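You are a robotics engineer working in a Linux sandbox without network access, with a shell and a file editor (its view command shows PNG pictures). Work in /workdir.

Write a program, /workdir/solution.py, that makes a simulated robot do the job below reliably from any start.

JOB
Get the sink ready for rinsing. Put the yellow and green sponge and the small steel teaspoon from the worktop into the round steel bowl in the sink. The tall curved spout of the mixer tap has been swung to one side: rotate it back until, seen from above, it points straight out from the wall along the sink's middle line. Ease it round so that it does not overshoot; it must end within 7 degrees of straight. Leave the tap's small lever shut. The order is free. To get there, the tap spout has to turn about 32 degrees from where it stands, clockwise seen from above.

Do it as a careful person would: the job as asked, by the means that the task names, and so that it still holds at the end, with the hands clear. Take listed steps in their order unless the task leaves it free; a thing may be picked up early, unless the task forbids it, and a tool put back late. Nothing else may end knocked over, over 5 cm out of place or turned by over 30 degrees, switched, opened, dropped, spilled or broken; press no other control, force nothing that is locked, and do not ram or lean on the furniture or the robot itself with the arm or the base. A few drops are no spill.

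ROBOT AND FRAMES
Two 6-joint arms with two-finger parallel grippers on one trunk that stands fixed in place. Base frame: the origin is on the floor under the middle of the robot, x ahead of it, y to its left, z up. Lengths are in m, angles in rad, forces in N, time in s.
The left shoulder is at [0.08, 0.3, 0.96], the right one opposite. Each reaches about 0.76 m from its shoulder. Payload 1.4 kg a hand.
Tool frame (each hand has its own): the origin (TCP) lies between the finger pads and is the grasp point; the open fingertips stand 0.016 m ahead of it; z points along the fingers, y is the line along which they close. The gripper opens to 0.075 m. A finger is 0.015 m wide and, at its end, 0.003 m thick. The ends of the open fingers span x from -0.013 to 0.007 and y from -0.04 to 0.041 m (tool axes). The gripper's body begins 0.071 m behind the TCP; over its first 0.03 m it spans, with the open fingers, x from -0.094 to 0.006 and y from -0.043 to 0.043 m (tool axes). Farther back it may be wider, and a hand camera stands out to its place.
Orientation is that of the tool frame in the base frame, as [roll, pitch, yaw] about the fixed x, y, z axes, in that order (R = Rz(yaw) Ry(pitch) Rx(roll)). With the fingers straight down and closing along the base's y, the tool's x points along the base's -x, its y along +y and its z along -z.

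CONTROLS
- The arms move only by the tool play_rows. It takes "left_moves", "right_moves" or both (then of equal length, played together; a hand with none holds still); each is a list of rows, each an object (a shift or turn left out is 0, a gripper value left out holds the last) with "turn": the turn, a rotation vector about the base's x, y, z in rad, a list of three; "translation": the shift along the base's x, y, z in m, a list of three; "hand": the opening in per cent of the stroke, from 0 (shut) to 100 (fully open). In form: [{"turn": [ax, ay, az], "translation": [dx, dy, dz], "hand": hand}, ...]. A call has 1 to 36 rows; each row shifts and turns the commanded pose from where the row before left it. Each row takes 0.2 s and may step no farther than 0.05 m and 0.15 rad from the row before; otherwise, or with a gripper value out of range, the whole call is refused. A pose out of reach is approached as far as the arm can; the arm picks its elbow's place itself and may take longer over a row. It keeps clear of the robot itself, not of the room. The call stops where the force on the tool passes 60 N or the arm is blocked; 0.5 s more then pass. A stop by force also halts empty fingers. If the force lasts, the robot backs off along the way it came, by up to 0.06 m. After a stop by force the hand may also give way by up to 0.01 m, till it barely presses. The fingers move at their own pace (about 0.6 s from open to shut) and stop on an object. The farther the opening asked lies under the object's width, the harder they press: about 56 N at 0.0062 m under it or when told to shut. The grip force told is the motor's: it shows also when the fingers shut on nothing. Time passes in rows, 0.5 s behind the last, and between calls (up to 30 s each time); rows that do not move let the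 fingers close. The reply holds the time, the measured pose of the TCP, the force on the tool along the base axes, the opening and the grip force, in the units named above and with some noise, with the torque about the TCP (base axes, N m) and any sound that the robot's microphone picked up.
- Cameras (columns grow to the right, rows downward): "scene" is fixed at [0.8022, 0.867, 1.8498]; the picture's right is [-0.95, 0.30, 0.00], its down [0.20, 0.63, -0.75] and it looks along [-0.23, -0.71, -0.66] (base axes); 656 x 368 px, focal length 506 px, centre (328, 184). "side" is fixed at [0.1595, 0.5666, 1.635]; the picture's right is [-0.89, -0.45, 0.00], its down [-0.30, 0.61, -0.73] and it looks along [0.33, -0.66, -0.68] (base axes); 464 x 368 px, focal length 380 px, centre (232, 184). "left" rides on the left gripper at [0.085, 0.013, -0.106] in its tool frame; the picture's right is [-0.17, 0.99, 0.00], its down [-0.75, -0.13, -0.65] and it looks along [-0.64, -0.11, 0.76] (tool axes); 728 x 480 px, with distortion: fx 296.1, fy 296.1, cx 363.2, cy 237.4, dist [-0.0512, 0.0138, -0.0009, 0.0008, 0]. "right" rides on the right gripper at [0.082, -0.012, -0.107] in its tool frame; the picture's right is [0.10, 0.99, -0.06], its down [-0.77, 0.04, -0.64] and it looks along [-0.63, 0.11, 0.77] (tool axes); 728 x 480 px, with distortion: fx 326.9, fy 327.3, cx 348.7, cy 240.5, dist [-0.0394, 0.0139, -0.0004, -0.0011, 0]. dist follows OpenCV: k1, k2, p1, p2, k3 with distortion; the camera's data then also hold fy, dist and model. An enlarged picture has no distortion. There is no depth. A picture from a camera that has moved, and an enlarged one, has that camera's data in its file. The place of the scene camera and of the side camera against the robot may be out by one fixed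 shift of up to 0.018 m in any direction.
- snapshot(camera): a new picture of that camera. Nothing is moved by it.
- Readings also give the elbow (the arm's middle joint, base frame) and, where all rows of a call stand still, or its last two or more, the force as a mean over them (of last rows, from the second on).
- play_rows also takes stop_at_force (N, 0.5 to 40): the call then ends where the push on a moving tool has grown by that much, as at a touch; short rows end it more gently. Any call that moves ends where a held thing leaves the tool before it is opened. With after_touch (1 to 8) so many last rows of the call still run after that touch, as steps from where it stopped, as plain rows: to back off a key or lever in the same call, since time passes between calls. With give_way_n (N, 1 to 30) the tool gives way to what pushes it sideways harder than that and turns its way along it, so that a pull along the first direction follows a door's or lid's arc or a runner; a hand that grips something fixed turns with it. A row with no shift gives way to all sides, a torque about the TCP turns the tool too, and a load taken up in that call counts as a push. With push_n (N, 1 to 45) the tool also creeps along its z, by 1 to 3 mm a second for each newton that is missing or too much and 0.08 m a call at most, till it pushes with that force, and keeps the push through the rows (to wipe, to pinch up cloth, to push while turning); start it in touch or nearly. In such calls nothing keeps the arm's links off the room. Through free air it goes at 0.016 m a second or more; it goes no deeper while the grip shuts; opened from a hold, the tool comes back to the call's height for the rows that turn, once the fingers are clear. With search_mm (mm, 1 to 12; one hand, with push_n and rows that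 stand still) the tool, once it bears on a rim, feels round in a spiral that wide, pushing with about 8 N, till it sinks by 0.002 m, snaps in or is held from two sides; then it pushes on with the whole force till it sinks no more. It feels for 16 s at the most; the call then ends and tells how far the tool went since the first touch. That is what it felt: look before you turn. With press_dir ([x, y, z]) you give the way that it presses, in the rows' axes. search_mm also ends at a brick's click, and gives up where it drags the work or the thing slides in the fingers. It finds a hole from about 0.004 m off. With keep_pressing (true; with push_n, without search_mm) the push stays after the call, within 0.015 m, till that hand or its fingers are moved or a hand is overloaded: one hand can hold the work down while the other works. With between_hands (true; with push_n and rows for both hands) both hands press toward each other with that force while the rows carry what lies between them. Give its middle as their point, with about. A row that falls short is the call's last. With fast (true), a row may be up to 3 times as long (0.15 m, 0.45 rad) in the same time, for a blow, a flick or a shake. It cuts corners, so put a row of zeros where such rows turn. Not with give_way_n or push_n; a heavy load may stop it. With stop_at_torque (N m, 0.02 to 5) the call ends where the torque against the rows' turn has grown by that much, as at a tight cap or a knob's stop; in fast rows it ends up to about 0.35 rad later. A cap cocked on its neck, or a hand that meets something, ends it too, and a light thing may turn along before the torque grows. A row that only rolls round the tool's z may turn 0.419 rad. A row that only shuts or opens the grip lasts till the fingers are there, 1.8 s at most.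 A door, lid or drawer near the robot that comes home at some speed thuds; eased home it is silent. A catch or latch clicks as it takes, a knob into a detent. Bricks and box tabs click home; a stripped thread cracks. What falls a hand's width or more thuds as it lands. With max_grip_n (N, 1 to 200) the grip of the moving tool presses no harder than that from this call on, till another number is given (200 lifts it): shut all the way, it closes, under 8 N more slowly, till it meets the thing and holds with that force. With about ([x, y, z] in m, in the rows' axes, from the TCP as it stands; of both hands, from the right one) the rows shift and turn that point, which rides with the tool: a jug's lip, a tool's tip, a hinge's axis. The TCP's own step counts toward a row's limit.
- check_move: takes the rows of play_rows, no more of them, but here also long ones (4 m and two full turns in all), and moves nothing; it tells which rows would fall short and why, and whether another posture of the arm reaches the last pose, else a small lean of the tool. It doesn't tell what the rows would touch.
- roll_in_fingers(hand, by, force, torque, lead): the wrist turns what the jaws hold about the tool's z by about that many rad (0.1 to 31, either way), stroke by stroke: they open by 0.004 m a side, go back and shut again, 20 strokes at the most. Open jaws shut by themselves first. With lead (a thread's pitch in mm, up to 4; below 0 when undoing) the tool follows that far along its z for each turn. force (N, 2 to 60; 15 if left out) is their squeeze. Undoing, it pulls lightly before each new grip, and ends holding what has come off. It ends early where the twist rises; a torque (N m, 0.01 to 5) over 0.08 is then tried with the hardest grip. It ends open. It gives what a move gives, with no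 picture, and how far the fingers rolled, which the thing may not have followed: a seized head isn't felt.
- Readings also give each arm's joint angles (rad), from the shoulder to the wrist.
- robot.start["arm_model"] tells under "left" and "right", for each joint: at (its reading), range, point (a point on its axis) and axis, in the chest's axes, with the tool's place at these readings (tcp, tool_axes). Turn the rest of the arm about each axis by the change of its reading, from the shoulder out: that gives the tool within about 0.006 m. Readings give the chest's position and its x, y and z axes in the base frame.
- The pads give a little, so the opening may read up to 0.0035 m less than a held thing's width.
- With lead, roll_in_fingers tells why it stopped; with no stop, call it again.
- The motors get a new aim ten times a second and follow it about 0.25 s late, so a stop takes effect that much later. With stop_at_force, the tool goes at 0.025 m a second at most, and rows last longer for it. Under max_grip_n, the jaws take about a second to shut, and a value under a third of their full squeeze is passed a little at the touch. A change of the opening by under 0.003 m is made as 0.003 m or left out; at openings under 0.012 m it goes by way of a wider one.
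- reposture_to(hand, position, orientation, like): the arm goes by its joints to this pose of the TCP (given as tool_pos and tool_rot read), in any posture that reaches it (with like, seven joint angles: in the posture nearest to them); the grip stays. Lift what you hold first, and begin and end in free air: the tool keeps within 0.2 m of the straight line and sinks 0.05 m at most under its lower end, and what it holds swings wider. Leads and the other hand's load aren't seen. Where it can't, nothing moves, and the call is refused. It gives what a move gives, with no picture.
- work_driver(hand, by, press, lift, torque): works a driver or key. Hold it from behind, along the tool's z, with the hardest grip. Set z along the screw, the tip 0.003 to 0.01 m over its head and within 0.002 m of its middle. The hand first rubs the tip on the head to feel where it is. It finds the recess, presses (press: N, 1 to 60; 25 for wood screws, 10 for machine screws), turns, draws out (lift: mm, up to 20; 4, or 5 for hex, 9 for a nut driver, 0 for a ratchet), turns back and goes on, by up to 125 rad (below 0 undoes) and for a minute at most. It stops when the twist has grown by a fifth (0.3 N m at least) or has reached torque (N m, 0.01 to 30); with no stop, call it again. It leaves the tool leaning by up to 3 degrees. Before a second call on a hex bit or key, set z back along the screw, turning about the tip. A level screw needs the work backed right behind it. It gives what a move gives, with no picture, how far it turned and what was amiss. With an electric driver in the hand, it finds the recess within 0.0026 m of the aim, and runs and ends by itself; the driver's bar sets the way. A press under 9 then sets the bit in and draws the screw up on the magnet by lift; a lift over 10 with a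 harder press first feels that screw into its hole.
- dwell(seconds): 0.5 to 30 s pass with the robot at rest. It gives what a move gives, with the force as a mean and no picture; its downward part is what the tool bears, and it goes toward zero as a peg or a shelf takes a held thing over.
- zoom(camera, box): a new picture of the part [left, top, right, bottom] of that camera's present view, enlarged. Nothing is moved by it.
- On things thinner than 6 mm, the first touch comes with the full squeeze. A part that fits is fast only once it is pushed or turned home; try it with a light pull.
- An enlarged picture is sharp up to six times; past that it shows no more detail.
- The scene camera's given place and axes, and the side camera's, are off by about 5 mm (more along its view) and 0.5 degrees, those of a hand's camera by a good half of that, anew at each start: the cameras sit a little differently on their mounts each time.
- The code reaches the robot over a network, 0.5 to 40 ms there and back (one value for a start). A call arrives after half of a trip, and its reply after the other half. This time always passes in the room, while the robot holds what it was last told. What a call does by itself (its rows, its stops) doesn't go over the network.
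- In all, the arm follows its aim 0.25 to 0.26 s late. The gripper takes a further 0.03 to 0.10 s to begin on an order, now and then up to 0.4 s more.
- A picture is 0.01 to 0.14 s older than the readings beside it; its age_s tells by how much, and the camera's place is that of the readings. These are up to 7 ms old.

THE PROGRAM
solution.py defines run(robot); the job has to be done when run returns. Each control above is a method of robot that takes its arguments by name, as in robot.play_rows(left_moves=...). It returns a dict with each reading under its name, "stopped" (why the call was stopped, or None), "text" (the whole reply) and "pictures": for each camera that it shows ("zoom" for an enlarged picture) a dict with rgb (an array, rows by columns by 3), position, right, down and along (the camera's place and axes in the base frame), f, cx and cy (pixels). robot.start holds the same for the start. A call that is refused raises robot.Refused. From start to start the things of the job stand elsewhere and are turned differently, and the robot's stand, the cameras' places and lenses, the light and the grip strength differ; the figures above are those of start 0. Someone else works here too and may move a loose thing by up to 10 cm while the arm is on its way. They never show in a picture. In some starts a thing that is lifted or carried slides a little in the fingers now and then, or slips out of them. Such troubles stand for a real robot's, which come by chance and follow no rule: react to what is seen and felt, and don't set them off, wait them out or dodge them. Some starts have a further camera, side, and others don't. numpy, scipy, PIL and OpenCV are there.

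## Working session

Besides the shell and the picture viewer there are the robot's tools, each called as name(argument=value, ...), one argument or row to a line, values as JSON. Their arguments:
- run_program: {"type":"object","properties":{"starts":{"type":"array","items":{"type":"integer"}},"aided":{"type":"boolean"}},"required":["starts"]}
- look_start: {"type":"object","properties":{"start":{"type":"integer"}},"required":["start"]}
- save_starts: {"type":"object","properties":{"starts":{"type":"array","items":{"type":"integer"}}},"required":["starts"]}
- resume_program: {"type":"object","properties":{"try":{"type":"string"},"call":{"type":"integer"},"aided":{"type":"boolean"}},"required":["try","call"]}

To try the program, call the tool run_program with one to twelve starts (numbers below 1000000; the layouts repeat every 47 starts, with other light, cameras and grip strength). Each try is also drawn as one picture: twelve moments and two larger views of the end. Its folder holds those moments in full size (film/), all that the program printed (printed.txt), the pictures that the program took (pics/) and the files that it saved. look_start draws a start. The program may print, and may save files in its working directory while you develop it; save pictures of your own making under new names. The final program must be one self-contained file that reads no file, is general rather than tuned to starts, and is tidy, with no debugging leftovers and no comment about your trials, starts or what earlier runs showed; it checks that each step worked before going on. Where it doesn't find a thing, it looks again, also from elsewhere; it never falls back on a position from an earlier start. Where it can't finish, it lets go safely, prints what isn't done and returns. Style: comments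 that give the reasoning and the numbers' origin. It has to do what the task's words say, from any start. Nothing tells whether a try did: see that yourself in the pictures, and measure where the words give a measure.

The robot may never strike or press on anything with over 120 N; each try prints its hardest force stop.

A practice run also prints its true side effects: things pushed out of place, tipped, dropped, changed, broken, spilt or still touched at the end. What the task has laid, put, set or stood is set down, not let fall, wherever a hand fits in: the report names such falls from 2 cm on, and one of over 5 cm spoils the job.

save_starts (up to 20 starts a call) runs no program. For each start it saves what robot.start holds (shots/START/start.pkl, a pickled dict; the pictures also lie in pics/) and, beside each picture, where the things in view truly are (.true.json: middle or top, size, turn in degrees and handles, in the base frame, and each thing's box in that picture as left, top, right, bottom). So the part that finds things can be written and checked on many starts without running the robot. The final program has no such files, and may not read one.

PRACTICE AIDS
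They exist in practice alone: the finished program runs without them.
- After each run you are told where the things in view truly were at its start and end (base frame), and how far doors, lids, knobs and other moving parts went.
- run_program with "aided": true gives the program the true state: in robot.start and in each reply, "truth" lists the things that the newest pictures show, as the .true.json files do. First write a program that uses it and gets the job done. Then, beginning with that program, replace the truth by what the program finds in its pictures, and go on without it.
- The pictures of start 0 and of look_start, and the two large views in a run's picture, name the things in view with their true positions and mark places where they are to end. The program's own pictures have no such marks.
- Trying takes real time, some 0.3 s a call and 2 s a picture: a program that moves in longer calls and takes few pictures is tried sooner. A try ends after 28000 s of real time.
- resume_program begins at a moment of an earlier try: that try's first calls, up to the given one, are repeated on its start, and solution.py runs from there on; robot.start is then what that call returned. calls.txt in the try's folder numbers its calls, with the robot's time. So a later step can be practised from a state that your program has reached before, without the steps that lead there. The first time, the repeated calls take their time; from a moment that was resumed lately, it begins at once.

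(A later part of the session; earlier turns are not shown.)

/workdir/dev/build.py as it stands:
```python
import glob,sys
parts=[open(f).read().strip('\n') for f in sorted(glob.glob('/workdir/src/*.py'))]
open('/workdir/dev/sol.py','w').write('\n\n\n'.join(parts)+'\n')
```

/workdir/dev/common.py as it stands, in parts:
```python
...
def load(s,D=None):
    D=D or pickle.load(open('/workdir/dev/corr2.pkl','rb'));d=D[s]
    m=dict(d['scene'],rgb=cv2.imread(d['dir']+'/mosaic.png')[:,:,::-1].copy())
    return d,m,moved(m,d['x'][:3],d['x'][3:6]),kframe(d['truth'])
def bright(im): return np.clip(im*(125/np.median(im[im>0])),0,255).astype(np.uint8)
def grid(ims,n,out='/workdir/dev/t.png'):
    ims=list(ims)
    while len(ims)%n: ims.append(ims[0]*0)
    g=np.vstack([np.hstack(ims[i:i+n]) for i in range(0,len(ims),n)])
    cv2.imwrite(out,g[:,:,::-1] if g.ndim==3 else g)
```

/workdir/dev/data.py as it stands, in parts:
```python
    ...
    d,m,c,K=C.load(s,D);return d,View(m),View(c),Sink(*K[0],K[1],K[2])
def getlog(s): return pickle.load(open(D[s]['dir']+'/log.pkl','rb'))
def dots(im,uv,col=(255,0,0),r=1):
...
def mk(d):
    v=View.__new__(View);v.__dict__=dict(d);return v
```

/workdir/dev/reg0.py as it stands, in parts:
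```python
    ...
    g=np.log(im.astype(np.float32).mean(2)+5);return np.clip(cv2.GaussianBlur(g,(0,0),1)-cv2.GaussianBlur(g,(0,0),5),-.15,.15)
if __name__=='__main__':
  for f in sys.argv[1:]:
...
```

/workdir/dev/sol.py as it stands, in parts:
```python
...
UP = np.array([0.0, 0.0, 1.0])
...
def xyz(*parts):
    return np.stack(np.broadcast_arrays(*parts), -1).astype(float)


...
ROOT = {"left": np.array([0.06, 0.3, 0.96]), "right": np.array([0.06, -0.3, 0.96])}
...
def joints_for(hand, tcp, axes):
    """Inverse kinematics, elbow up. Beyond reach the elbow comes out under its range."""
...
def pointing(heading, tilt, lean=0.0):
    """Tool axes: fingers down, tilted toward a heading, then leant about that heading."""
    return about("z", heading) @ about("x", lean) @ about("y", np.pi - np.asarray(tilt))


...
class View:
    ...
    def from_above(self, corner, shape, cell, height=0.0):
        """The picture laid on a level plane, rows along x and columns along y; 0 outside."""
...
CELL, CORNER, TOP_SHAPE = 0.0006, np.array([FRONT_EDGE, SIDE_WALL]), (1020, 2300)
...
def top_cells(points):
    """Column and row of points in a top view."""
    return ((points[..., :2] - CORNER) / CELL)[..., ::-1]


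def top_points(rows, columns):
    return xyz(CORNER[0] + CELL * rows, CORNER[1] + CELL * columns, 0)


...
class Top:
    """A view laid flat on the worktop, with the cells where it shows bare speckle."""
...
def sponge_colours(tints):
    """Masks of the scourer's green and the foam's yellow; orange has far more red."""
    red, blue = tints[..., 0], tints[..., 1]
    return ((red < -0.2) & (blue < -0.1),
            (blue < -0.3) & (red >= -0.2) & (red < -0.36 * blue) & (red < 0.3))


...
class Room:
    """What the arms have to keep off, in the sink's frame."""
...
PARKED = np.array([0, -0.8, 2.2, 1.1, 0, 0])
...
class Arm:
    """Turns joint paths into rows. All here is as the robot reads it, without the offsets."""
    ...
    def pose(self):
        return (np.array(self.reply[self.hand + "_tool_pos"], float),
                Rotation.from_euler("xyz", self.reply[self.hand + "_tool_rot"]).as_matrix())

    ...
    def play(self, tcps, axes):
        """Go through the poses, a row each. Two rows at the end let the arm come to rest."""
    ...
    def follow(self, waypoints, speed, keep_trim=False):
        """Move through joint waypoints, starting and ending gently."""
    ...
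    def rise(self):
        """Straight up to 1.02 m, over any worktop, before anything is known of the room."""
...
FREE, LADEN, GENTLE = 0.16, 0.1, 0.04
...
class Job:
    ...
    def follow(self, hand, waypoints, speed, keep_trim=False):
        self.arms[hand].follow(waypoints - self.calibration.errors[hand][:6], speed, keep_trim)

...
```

run_program(
  starts=[0],
  aided=true,
)

```text
start 0: the program ran to its end; ended at 238 s after 114 calls; force stops 0; side effects: none; picture: runs/008_start0/film.png
truly, at the start (base frame, m): sponge middle [0.422, -0.247, 0.903]; steel mixing bowl middle [0.617, 0.104, 0.782], turned -43.0 degrees; teaspoon middle [0.457, -0.398, 0.894], turned -9.0 degrees; tap spout middle [0.766, 0.098, 1.152], turned to 32.0 degrees (shut 0.0, open 60.0); dish brush middle [0.395, -0.631, 0.906], turned -71.0 degrees; top drawer middle [0.516, -0.475, 0.759], slid to 0.0 (shut 0.0, open 0.463); plug middle [0.835, 0.317, 0.902], turned -97.0 degrees; kettle switch middle [0.57, -0.556, 0.924], turned to 0.0 degrees (shut 0.0, open 14.0); dish rack middle [0.611, 0.616, 0.948], turned -6.0 degrees; second drawer middle [0.516, -0.475, 0.619], slid to 0.0 (shut 0.0, open 0.463); kettle base cord middle [0.567, -0.698, 0.918]; tap lever middle [0.83, 0.078, 0.957], turned to 0.0 degrees (shut 0.0, open 40.0); kettle base middle [0.666, -0.506, 0.898], turned -92.0 degrees; kettle middle [0.664, -0.536, 0.998], turned -92.0 degrees; kettle base plug middle [0.52, -0.76, 1.052], turned 178.0 degrees
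truly, at the end (base frame, m): sponge middle [0.603, 0.137, 0.756]; steel mixing bowl middle [0.617, 0.104, 0.782], turned -43.0 degrees; teaspoon middle [0.457, -0.398, 0.894], turned -9.0 degrees; tap spout middle [0.766, 0.098, 1.152], turned to 32.0 degrees (shut 0.0, open 60.0); kettle base middle [0.666, -0.507, 0.898], turned -93.0 degrees; spray bottle middle [0.705, -0.259, 1.018], turned -79.0 degrees; kettle middle [0.665, -0.537, 0.998], turned -93.0 degrees; kettle switch middle [0.57, -0.556, 0.924], turned to 0.0 degrees (shut 0.0, open 14.0); kettle lid middle [0.667, -0.51, 1.096], turned to -0.0 degrees (shut 0.0, open 82.0); spray bottle trigger middle [0.698, -0.224, 1.106], turned to -0.0 degrees (shut 0.0, open 20.0); top drawer middle [0.516, -0.475, 0.759], slid to 0.0 (shut 0.0, open 0.463); washing-up liquid middle [0.797, -0.205, 0.958], turned -60.0 degrees; washing-up liquid pump middle [0.787, -0.211, 1.061], slid to -0.0 (shut 0.0, open 0.013); kettle base cord middle [0.567, -0.699, 0.918]; dish brush middle [0.395, -0.631, 0.906], turned -71.0 degrees; second drawer middle [0.516, -0.475, 0.619], slid to 0.0 (shut 0.0, open 0.463)
truly, parts that move: tap spout turns from 0 (shut) to 60 (open) degrees: 32 at the start, 32 to 32 on the way, 32 at the end; top drawer slides from 0 (shut) to 463 (open) mm: 0 at the start, 0 to 0 on the way, 0 at the end; kettle switch turns from 0 (shut) to 14 (open) degrees: 0 at the start, 0 to 0 on the way, 0 at the end; second drawer slides from 0 (shut) to 463 (open) mm: 0 at the start, 0 to 0 on the way, 0 at the end; tap lever turns from 0 (shut) to 40 (open) degrees: 0 at the start, 0 to 0 on the way, 0 at the end; kettle lid turns from 0 (shut) to 82 (open) degrees: -0 at the start, -0 to -0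 on the way, -0 at the end; spray bottle trigger turns from 0 (shut) to 20 (open) degrees: -0 at the start, -0 to -0 on the way, -0 at the end; washing-up liquid pump slides from 0 (shut) to 13 (open) mm: -0 at the start, -0 to -0 on the way, -0 at the end
1.5 -2.4] w 40.9
 173    follow left 0.1 miss [2.3 1.2 9.9] F [0.2 0.8 0.7] w 40.9
 174    settle [-2.3 -1.2 -9.9] miss [-0.6  0.6 -0.7] F [0.3 0.5 1.9] w 40.9
 177    follow left 0.04 miss [ 0.  -1.5  1.9] F [-5.5  1.8  2.2] w 41.0
 178    fingers left 75 200 miss [-0.4 -1.3 -2.6] F [-6.5  2.3  1.6] w 75.0 0.1
 181    follow left 0.1 miss [ -2.2  -1.1 -13.1] F [ 0.2  0.  -1.8] w 75.0
 185 speckle [-2.  -4.3  1.4] [-0.1 -0.4  0.3] sd 1.2
 185   cal left 8 2.8 [-8.8  7.9  2.1  8.1  0.1] [ 0.8  0.5 -0.   3.7  0.2 -1.3]
 185 choose teaspoon right direct 0.2 along -19 pitch 16 lean -5
 191    fingers right 50 200 miss [-0.9 -0.6  1.3] F [1.1 0.  1.1] w 50.0 0.1
 201 speckle [0.7 0.5 1.1] [0.  0.1 0.1] sd 0.2
 201   cal right 6 1.0 [-9.1  7.5  2.4  7.6  0. ] [-0.1 -0.2 -0.1  1.6  2.1 -2.7]
 201 find teaspoon (array([-148.2, -568.7]), 175) err [213.4 -17.1] [0.56, 0.48, 0.43]
 201 choose teaspoon right direct 1.6 along 12 pitch 39 lean -20
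 213    fingers right 50 200 miss [-2.8  1.8  0.1] F [-4.4  0.7 -1.5] w 50.0 0.0
 216 speckle [ 0.  -2.  -0.3] [-0.   0.3 -0.2] sd 0.2
 216   cal right 7 1.7 [-8.9  7.6  2.2  7.8  0.2] [-0.2 -0.2 -0.2  1.6  2.1 -2.8]
 216 find teaspoon (array([-138.9, -569.6]), 169) err [222.7 -17.9] [0.54, 0.34, 0.33]
 216 release 0.6 fall 9 [-1.8 35.5] [48.  -4.9 82.8]
 224    fingers right 26 200 miss [-1.8 -1.9  2.8] F [-2.8  0.4  0.2] w 26.0 0.0
 229    follow right 0.04 miss [-1.9  1.9  4.3] F [-5.8  0.7 -0.3] w 26.0
 230    settle [ 1.9 -1.9 -4.3] miss [-0.2 -0.7  0.7] F [-6.7  1.  -1.5] w 26.0
 232    follow right 0.04 miss [2.5 7.4 6.5] F [-9.7  2.3  0.1] w 26.0
 234    fingers right 0 30 miss [4.  0.1 1.7] F [-4.8  1.4 -0.6] w 0.6 0.2
 238    follow right 0.04 miss [  1.9  -1.7 -10.2] F [ 1.8 -0.2 -0.8] w 0.6
 238 TROUBLE the teaspoon is not in the right hand
Traceback (most recent call last):
  File "solution.py", line 1675, in run
    try: _run(_Rob(robot))
         ~~~~^^^^^^^^^^^^^
  File "solution.py", line 1604, in run
    job.put_in_bowl("teaspoon")
    ~~~~~~~~~~~~~~~^^^^^^^^^^^^
  File "solution.py", line 1539, in put_in_bowl
    self.take(hand, name, plan)
    ~~~~~~~~~^^^^^^^^^^^^^^^^^^
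  File "solution.py", line 1513, in take
    self.check_grip(hand, name)
    ~~~~~~~~~~~~~~~^^^^^^^^^^^^
  File "solution.py", line 1633, in g
    r = f(*a, **k)
  File "solution.py", line 1517, in check_grip
    raise Trouble(f"the {name} is not in the {hand} hand")
<run_path>.Trouble: the teaspoon is not in the right hand

 238 real 357s
```

```bash
cd /workdir && head -n 52 runs/008_start0/printed.txt; cat > dev/lg.py <<'EOF'
from data import *
import glob
def loadlog(r):
    L=pickle.load(open(glob.glob(f'/workdir/runs/{r}')[0]+'/log.pkl','rb'));return L
def vw(e):
    v=mk(e[2]);v.rgb=cv2.imdecode(v.rgb,1);return v
def fitto(im,w,h,txt=''):
    k=min(w/im.shape[1],h/im.shape[0]);im=cv2.resize(im,None,fx=k,fy=k,interpolation=cv2.INTER_AREA);o=np.zeros((h,w,3),np.uint8);o[:im.shape[0],:im.shape[1]]=im[:h,:w];cv2.putText(o,txt,(3,14),0,.5,(255,255,0),1);return o
if __name__=='__main__':
    L=loadlog(sys.argv[1]);n=int(sys.argv[2]);sel=[int(x) for x in sys.argv[3:]] or range(len(L['views']));w=1900//n
    C.grid([fitto(vw(L['views'][i]).rgb,w,w*2//3,'%d %s %.0f'%(i,*L['views'][i][:2])) for i in sel],n)
EOF
cd dev; python3 lg.py 008_start0 6
```

```text
  14 fit 0.83
  14 find sponge (array([-400.8, -402.1]), 130) err [ 1.1 -1.9] []
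  14 find teaspoon (array([-361.1, -553.5]), -7) err [ 0.5 -1.8] [0.9, 0.41, 0.25]
  14 bowl [-215.2  -36.5]
  14 spout 31.5 31.5/0.54 true 32.0
  26 speckle [ 11.8 -12.4   6.8] [0.5 1.5 3. ] sd 0.2
  26   cal right 1 0.2 [ 0.3 -1.1 -0.1 -5.5 -0.6] [ 0.2  0.1 -0.2  1.3  1.5 -1.9]
  32 speckle [0.  1.4 0.9] [-0.3 -1.  -0.2] sd 0.2
  32   cal right 2 0.8 [-0.9 -1.3  0.  -4.   0.1] [-0.5 -0.1 -0.2  1.3  2.  -2.5]
  32    detour right 4.0 vs 3.9
  46 speckle [ 2.2 -0.5 -0.3] [-0.4  0.  -0.3] sd 0.4
  46   cal right 3 1.2 [-1.8 -1.3  0.5 -3.6  0.4] [-0.7 -0.1 -0.2  1.5  2.  -2.7]
  54 speckle [ 1.3 -1.9 -0.5] [ 0.4 -0.1 -0. ] sd 0.2
  54   cal right 4 1.3 [-3.5 -2.2  0.2 -3.7 -2.1] [-0.7 -0.1  0.   1.3  2.  -2.7]
  60 speckle [-1.1  0.1  0.2] [-0.  -0.1 -0.2] sd 0.3
  60   cal right 5 1.0 [-4.1 -2.5  1.2 -3.6 -3. ] [-0.7 -0.1 -0.2  1.5  2.  -2.6]
  68 speckle [ 0.9 -2.9  8. ] [0.  3.5 1.9] sd 0.5
  68   cal left 1 0.8 [-6.6  1.1  0.4  1.4 -3.3] [ 0.3  0.8 -0.5  3.  -0.1 -1.8]
  74 speckle [ 5.5  3.7 -2.4] [ 1.2 -0.  -0.2] sd 0.3
  74   cal left 2 1.3 [-6.5  3.   0.6  2.7 -1.6] [ 1.2  0.9 -0.5  3.4 -0.2 -0.9]
  83 speckle [-3.8 -3.3  1.3] [ 0.9  0.3 -0.4] sd 0.1
  83   cal left 3 1.9 [-9.   5.1  0.8  6.4 -2.8] [ 0.8  0.6 -0.3  3.8  0.1 -1.4]
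  92 speckle [ 1.9 -1.2 -1.2] [ 0.5 -0.3  0.2] sd 0.3
  92   cal left 4 2.1 [-8.9  5.5  0.5  6.7 -2.5] [ 0.8  0.8 -0.2  3.5  0.2 -1.4]
  92 choose sponge left direct 1.7 along 16 pitch 43 lean -6
  98    fingers left 75 200 miss [ 0.8 -0.7 -7. ] F [ 1.7 -4.4  3.7] w 75.0 0.1
  98    detour left 1.9 vs 1.7
 105 speckle [ 0.2  1.9 -0.1] [ 0.6  0.  -0.5] sd 0.2
 105   cal left 5 2.7 [-8.7  5.8  0.8  6.8 -1.9] [ 0.8  0.8 -0.2  3.6  0.2 -1.3]
 105 find sponge None  []
 112 find sponge (array([-400.8, -402.2]), 130) err [ 1.1 -1.9] []
 112 choose sponge left direct 1.6 along 18 pitch 44 lean -3
 118    fingers left 75 200 miss [ 1.9 -1.3  2.8] F [ 2.5 -0.9  2.6] w 75.0 0.1
 124 speckle [ 2.   2.3 -0. ] [ 0.4  0.1 -0.2] sd 0.2
 124   cal left 6 2.6 [-8.5  6.2  0.9  6.9 -1.2] [ 0.9  0.7 -0.2  3.6  0.2 -1.2]
 124 find sponge None  []
 131 find sponge (array([-400.7, -402.2]), 130) err [ 1.1 -2. ] []
 131 choose sponge left direct 1.7 along 16 pitch 44 lean 4
 137    fingers left 75 200 miss [2.3 0.5 1.7] F [ 1.1 -1.2  1.8] w 75.0 0.0
 143 speckle [ 1.1  1.3 -0.6] [ 0.2  0.1 -0.1] sd 0.2
 143   cal left 7 1.7 [-8.4  6.2  1.   6.8 -1. ] [ 0.9  0.7 -0.2  3.7  0.1 -1.1]
 143 find sponge (array([-401.7, -401.3]), 129) err [ 0.2 -1. ] []
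 143 release 1.3 fall 14 [-21.7  32.8] [ 19.4 -10.3  38.7]
 147    fingers left 75 200 miss [-1.9  3.   3.8] F [-3.4  7.  -2.4] w 75.0 0.0
 149    follow left 0.04 miss [-2.6  1.1  5.2] F [-3.6  6.3 -1.8] w 75.0
 152    settle [1.9 0.3 0.4] miss [ 0.7  0.3 -6.3] F [-2.3  3.9 -3. ] w 75.0
 155    follow left 0.04 miss [-1.1  1.5  4.8] F [-4.9  7.7 -1.5] w 75.0
 158    fingers left 0 8 miss [ 1.2 -1.9  6.8] F [ 2.9 -6.   2.9] w 44.2 5.6
 161    follow left 0.04 miss [ 1.1 -1.  -8.6] F [ 2.9 -3.2  0.4] w 40.9
 161    detour left 1.4 vs 1.2
 171    follow left 0.1 miss [-0.5 -0.4  3.8] F [-6.4  1.5 -2.4] w 40.9
 173    follow left 0.1 miss [2.3 1.2 9.9] F [0.2 0.8 0.7] w 40.9
```

View /workdir/dev/t.png

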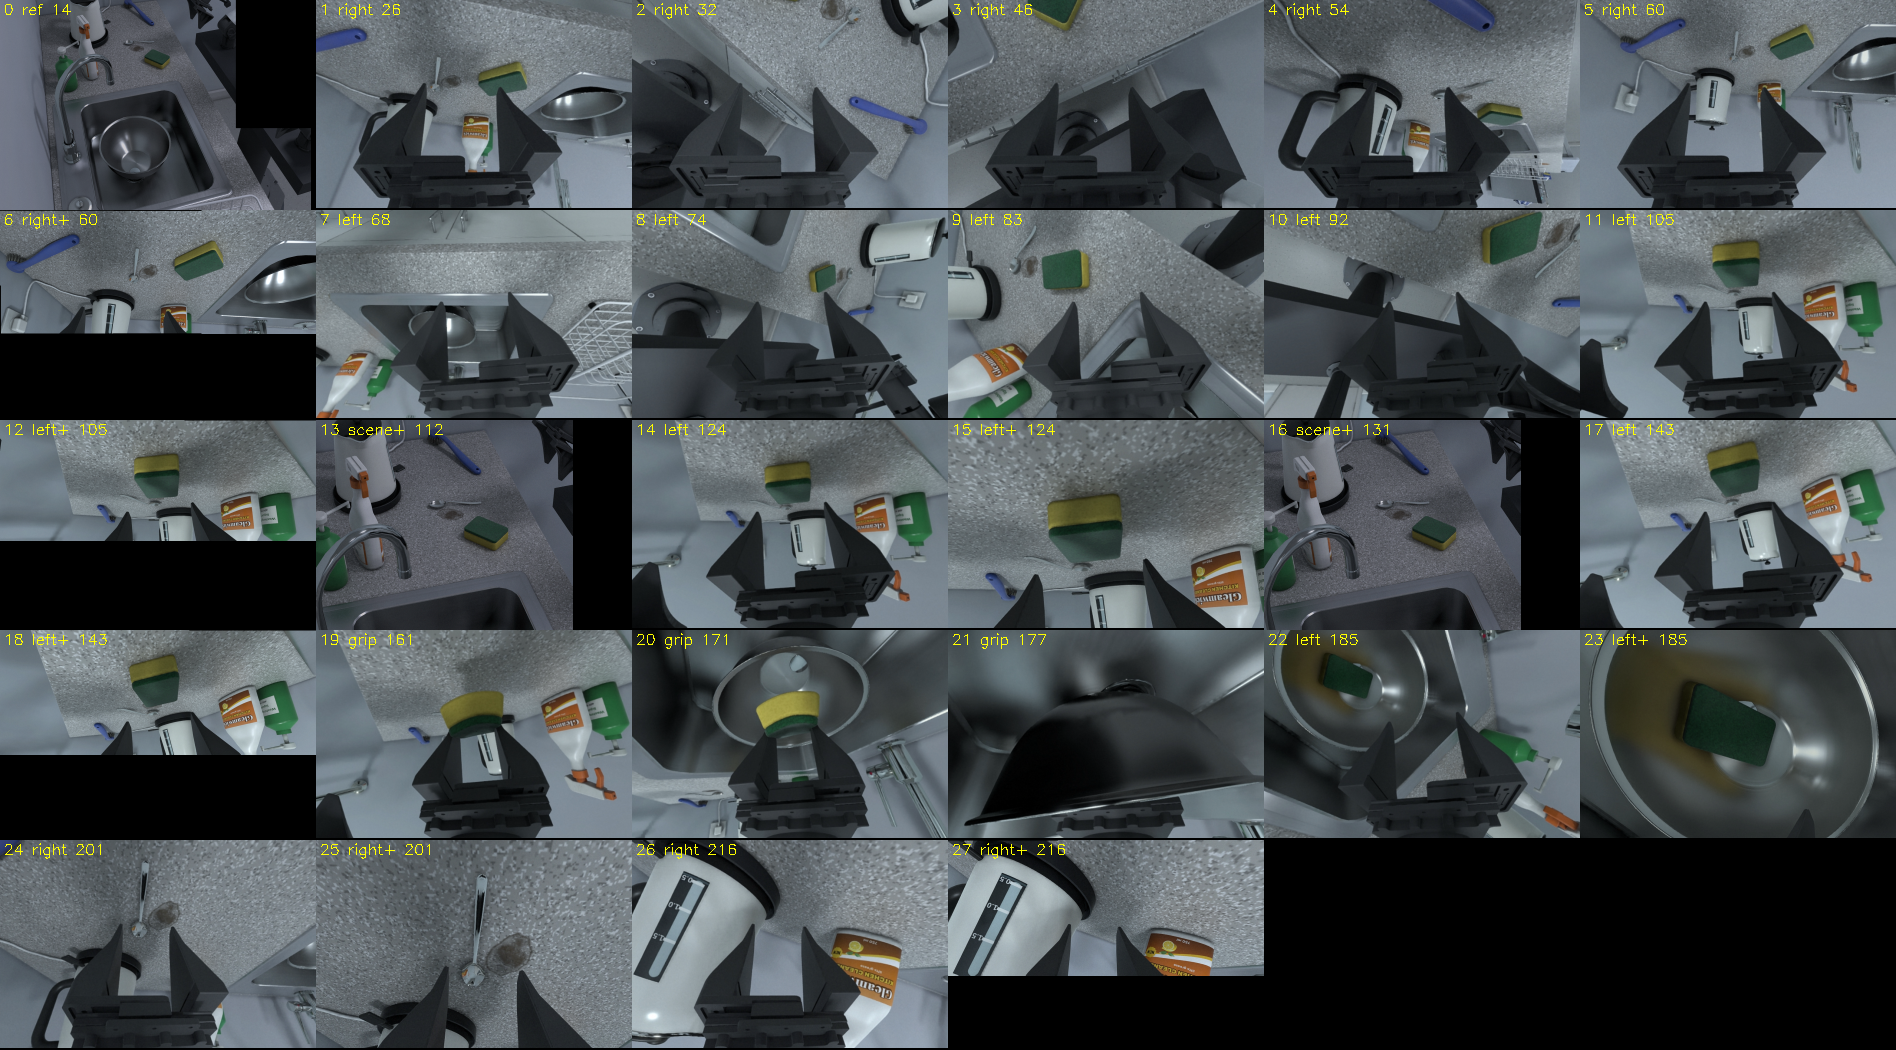

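```bash
cd /workdir/dev && cat > o9.py <<'EOF'
from lg import *
L=loadlog('008_start0');ims=[]
for i in (0,6,12,25,27):
    v=vw(L['views'][i]);top=Top(v);print(i,top.grain,top.cast,v.rgb.shape)
    im=C.bright(v.from_above(CORNER,TOP_SHAPE,CELL));im[top.bare]=im[top.bare]*[.7,.7,1]
    g,y=sponge_colours(top.tint);im[g]=im[g]*[.5,1,.5];im[y]=im[y]*[1,1,.3]
    ims.append(cv2.resize(im[:,100:1150],None,fx=.6,fy=.6,interpolation=cv2.INTER_AREA))
H=L['heights'];X=top_points(*np.mgrid[:1020,100:1150]);c=(X-Room().cells[0,0])/.008
h=H[np.clip(np.rint(c[...,0]).astype(int),0,H.shape[0]-1),np.rint(c[...,1]).astype(int)]
im=cv2.applyColorMap(np.clip(h*2000,0,255).astype(np.uint8),cv2.COLORMAP_JET)[...,::-1].copy();cv2.circle(im,tuple((top_cells(xyz(-.147,-.655,0))-[100,0]).astype(int).tolist()),146,(255,255,255),3)
ims.append(cv2.resize(im,None,fx=.6,fy=.6))
C.grid(ims,3)
EOF
python3 o9.py; python3 build.py; cat sol.py > ../solution.py; cat >> ../solution.py <<'EOF'
def run(robot):
    np.set_printoptions(precision=1,suppress=True,linewidth=200)
    a=Arm(robot,'left');a.rise();a.follow([PARKED],FREE)
    def st(t):
        m=a.pose[0]-a.aim[0];print(t,m[[0,2]]*1e3,np.degrees(joints_for('left',*a.pose)-joints_for('left',*a.aim)))
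    for r,tilt in ((.6,.9),(.42,.4)):
        q=lambda z:joints_for('left',ROOT['left']+[r,-.05,z],pointing(0.,tilt))
        a.follow([q(.13)],FREE);st('arrive')
        a.follow([q(.08)],GENTLE);st('down')
        for i in range(2): a.reply=robot.dwell(seconds=.7);st('wait')
        for d in (-2,-2,-2,2,2,2,2,2,2,2):
            a.play([a.aim[0]+d*1e-3*UP],[a.aim[1]]);st(d)
        a.follow([q(.13)],GENTLE);st('up')
        a.reply=robot.dwell(seconds=1.5);st('wait')
EOF
```

```text
0 0.020338818430900574 [-0.   0.1] (1631, 2419, 3)
6 0.019669465720653534 [-0.1  0. ] (794, 2025, 3)
12 0.013038736768066883 [-0.1  0. ] (479, 1247, 3)
25 0.019456489011645317 [-0.1  0. ] (479, 728, 3)
27 0.017062975093722343 [-0.1  0. ] (481, 1120, 3)
```

View /workdir/dev/t.png

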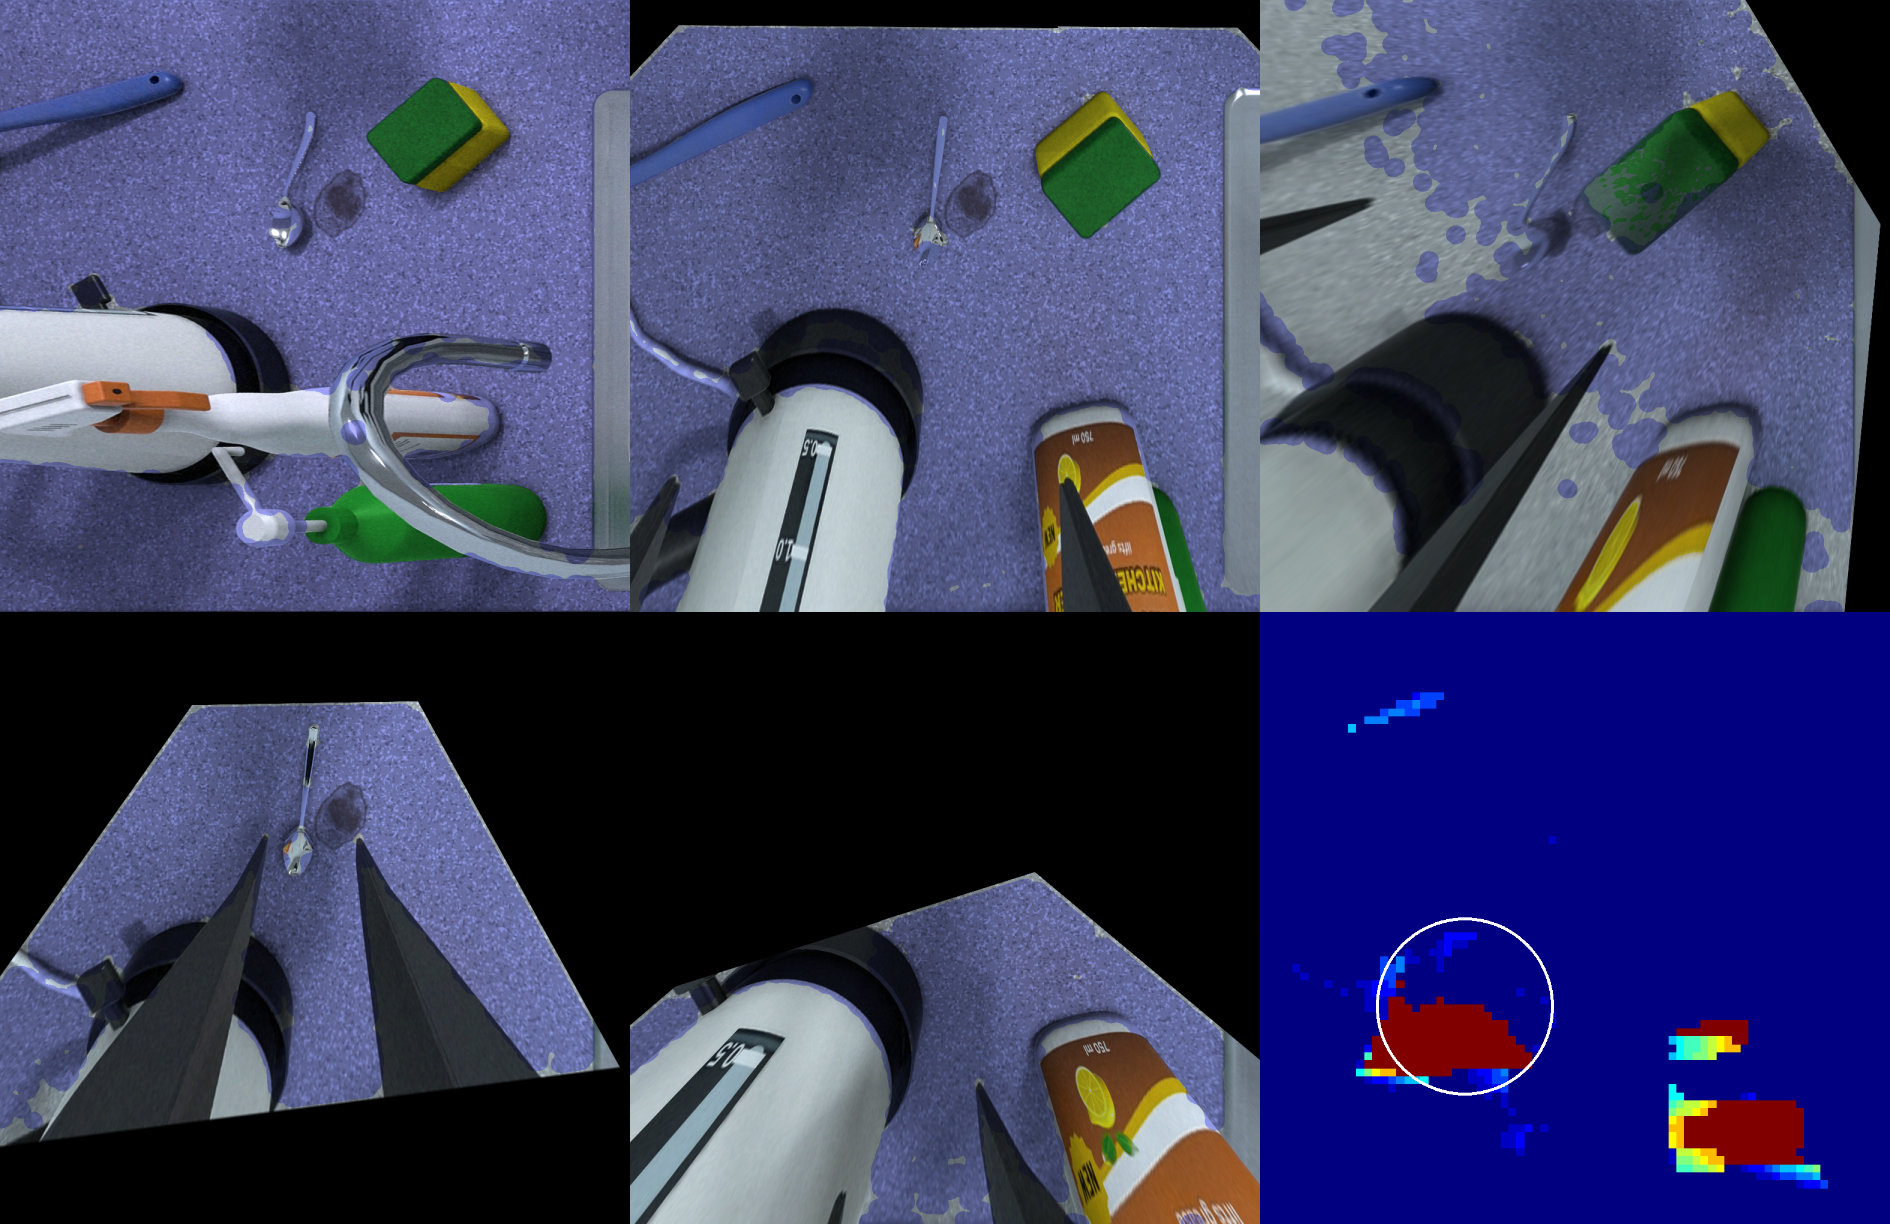

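run_program(
  starts=[0],
  aided=true,
)

```text
start 0: the program ran to its end; ended at 80 s after 36 calls; force stops 0; side effects: none; picture: runs/009_start0/film.png
truly, at the start (base frame, m): sponge middle [0.422, -0.247, 0.903]; steel mixing bowl middle [0.617, 0.104, 0.782], turned -43.0 degrees; teaspoon middle [0.457, -0.398, 0.894], turned -9.0 degrees; tap spout middle [0.766, 0.098, 1.152], turned to 32.0 degrees (shut 0.0, open 60.0); dish brush middle [0.395, -0.631, 0.906], turned -71.0 degrees; top drawer middle [0.516, -0.475, 0.759], slid to 0.0 (shut 0.0, open 0.463); plug middle [0.835, 0.317, 0.902], turned -97.0 degrees; kettle switch middle [0.57, -0.556, 0.924], turned to 0.0 degrees (shut 0.0, open 14.0); dish rack middle [0.611, 0.616, 0.948], turned -6.0 degrees; second drawer middle [0.516, -0.475, 0.619], slid to 0.0 (shut 0.0, open 0.463); kettle base cord middle [0.567, -0.698, 0.918]; tap lever middle [0.83, 0.078, 0.957], turned to 0.0 degrees (shut 0.0, open 40.0); kettle base middle [0.666, -0.506, 0.898], turned -92.0 degrees; kettle middle [0.664, -0.536, 0.998], turned -92.0 degrees; kettle base plug middle [0.52, -0.76, 1.052], turned 178.0 degrees
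truly, at the end (base frame, m): sponge middle [0.422, -0.247, 0.903]; steel mixing bowl middle [0.617, 0.104, 0.782], turned -43.0 degrees; teaspoon middle [0.457, -0.398, 0.894], turned -9.0 degrees; tap spout middle [0.766, 0.098, 1.152], turned to 32.0 degrees (shut 0.0, open 60.0); dish brush middle [0.395, -0.631, 0.906], turned -71.0 degrees; top drawer middle [0.516, -0.475, 0.759], slid to 0.0 (shut 0.0, open 0.463); kettle switch middle [0.57, -0.556, 0.924], turned to 0.0 degrees (shut 0.0, open 14.0); second drawer middle [0.516, -0.475, 0.619], slid to 0.0 (shut 0.0, open 0.463); plug middle [0.835, 0.317, 0.902], turned -97.0 degrees; tap lever middle [0.83, 0.078, 0.957], turned to 0.0 degrees (shut 0.0, open 40.0); kettle base cord middle [0.567, -0.698, 0.918]; dish rack middle [0.611, 0.616, 0.948], turned -6.0 degrees; kettle base middle [0.666, -0.506, 0.898], turned -92.0 degrees; kettle middle [0.664, -0.536, 0.998], turned -92.0 degrees; kettle base plug middle [0.52, -0.76, 1.052], turned 178.0 degrees
truly, parts that move: tap spout turns from 0 (shut) to 60 (open) degrees: 32 at the start, 32 to 32 on the way, 32 at the end; top drawer slides from 0 (shut) to 463 (open) mm: 0 at the start, 0 to 0 on the way, 0 at the end; kettle switch turns from 0 (shut) to 14 (open) degrees: 0 at the start, 0 to 0 on the way, 0 at the end; second drawer slides from 0 (shut) to 463 (open) mm: 0 at the start, 0 to 0 on the way, 0 at the end; tap lever turns from 0 (shut) to 40 (open) degrees: 0 at the start, 0 to 0 on the way, 0 at the end
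arrive [ 2.2 -5.6] [ 0.   1.  -1.1  0.9 -0.   0.3]
down [  0.  -11.2] [-0.1  0.6  0.8 -0.3  0.  -0. ]
wait [  0.  -11.2] [-0.1  0.6  0.8 -0.3  0.  -0. ]
wait [  0.  -11.2] [-0.1  0.6  0.8 -0.3  0.  -0. ]
-2 [ 0.6 -9.8] [-0.   0.6  0.8 -0.5 -0.1  0. ]
-2 [-0.2 -9.8] [-0.1  0.5  0.8 -0.3 -0.1  0. ]
-2 [-0.5 -9.3] [-0.1  0.3  1.2 -0.6 -0.1  0.1]
2 [ -0.6 -10.8] [-0.1  0.1  1.9 -1.1 -0.1  0. ]
2 [ -0.3 -10.1] [-0.1 -0.1  2.2 -1.4 -0.   0. ]
2 [-0.2 -6.4] [-0.1 -0.5  2.2 -1.6 -0.1  0.1]
2 [0.5 2.4] [-0.2 -0.8  1.3 -1.3  0.1 -0. ]
2 [0.3 3.2] [-0.1 -1.   1.6 -1.5  0.   0. ]
2 [0.1 4.6] [-0.  -0.9  1.2 -1.2 -0.1  0.1]
2 [0.6 4. ] [-0.1 -0.8  1.  -1.2  0.   0. ]
up [ 2.  -8.6] [-0.1  0.2  1.1 -0.3  0.1  0. ]
wait [ 2.  -8.6] [-0.1  0.2  1.1 -0.3  0.1  0. ]
arrive [15.2  3.9] [ 0.  -1.6  3.  -5.7  0.3  0.3]
down [ 0.3 -4.3] [ 0.1  0.8 -0.4  0.5  0.2  0.1]
wait [ 0.3 -4.3] [ 0.1  0.8 -0.4  0.5  0.2  0.1]
wait [ 0.3 -4.3] [ 0.1  0.8 -0.4  0.5  0.2  0.1]
-2 [ 0.2 -4.5] [ 0.1  0.7 -0.1  0.2  0.2  0.1]
-2 [ 1.6 -4.6] [ 0.1  0.9 -0.4  0.2  0.2  0.1]
-2 [ 1.8 -5. ] [ 0.1  1.1 -0.5  0.3  0.2  0.2]
2 [ 1.3 -7.1] [ 0.1  0.9  0.2 -0.1  0.2  0.2]
2 [ 1.5 -6.9] [ 0.2  0.7  0.4 -0.4  0.2  0.2]
2 [ 1.9 -4.2] [ 0.2  0.6  0.1 -0.3  0.2  0.2]
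2 [ 1.6 -2.4] [ 0.1  0.4  0.  -0.2  0.2  0.2]
2 [ 1.1 -1.5] [ 0.1  0.2  0.1 -0.3  0.3  0.1]
2 [1.2 0.2] [ 0.1 -0.2  0.3 -0.5  0.2  0.1]
2 [0.5 0. ] [ 0.2 -0.4  0.7 -0.7  0.2  0.2]
up [15.  -0.1] [ 0.1 -1.4  3.5 -5.8  0.3  0.1]
wait [15.  -0.2] [ 0.1 -1.3  3.4 -5.7  0.3  0.1]
```

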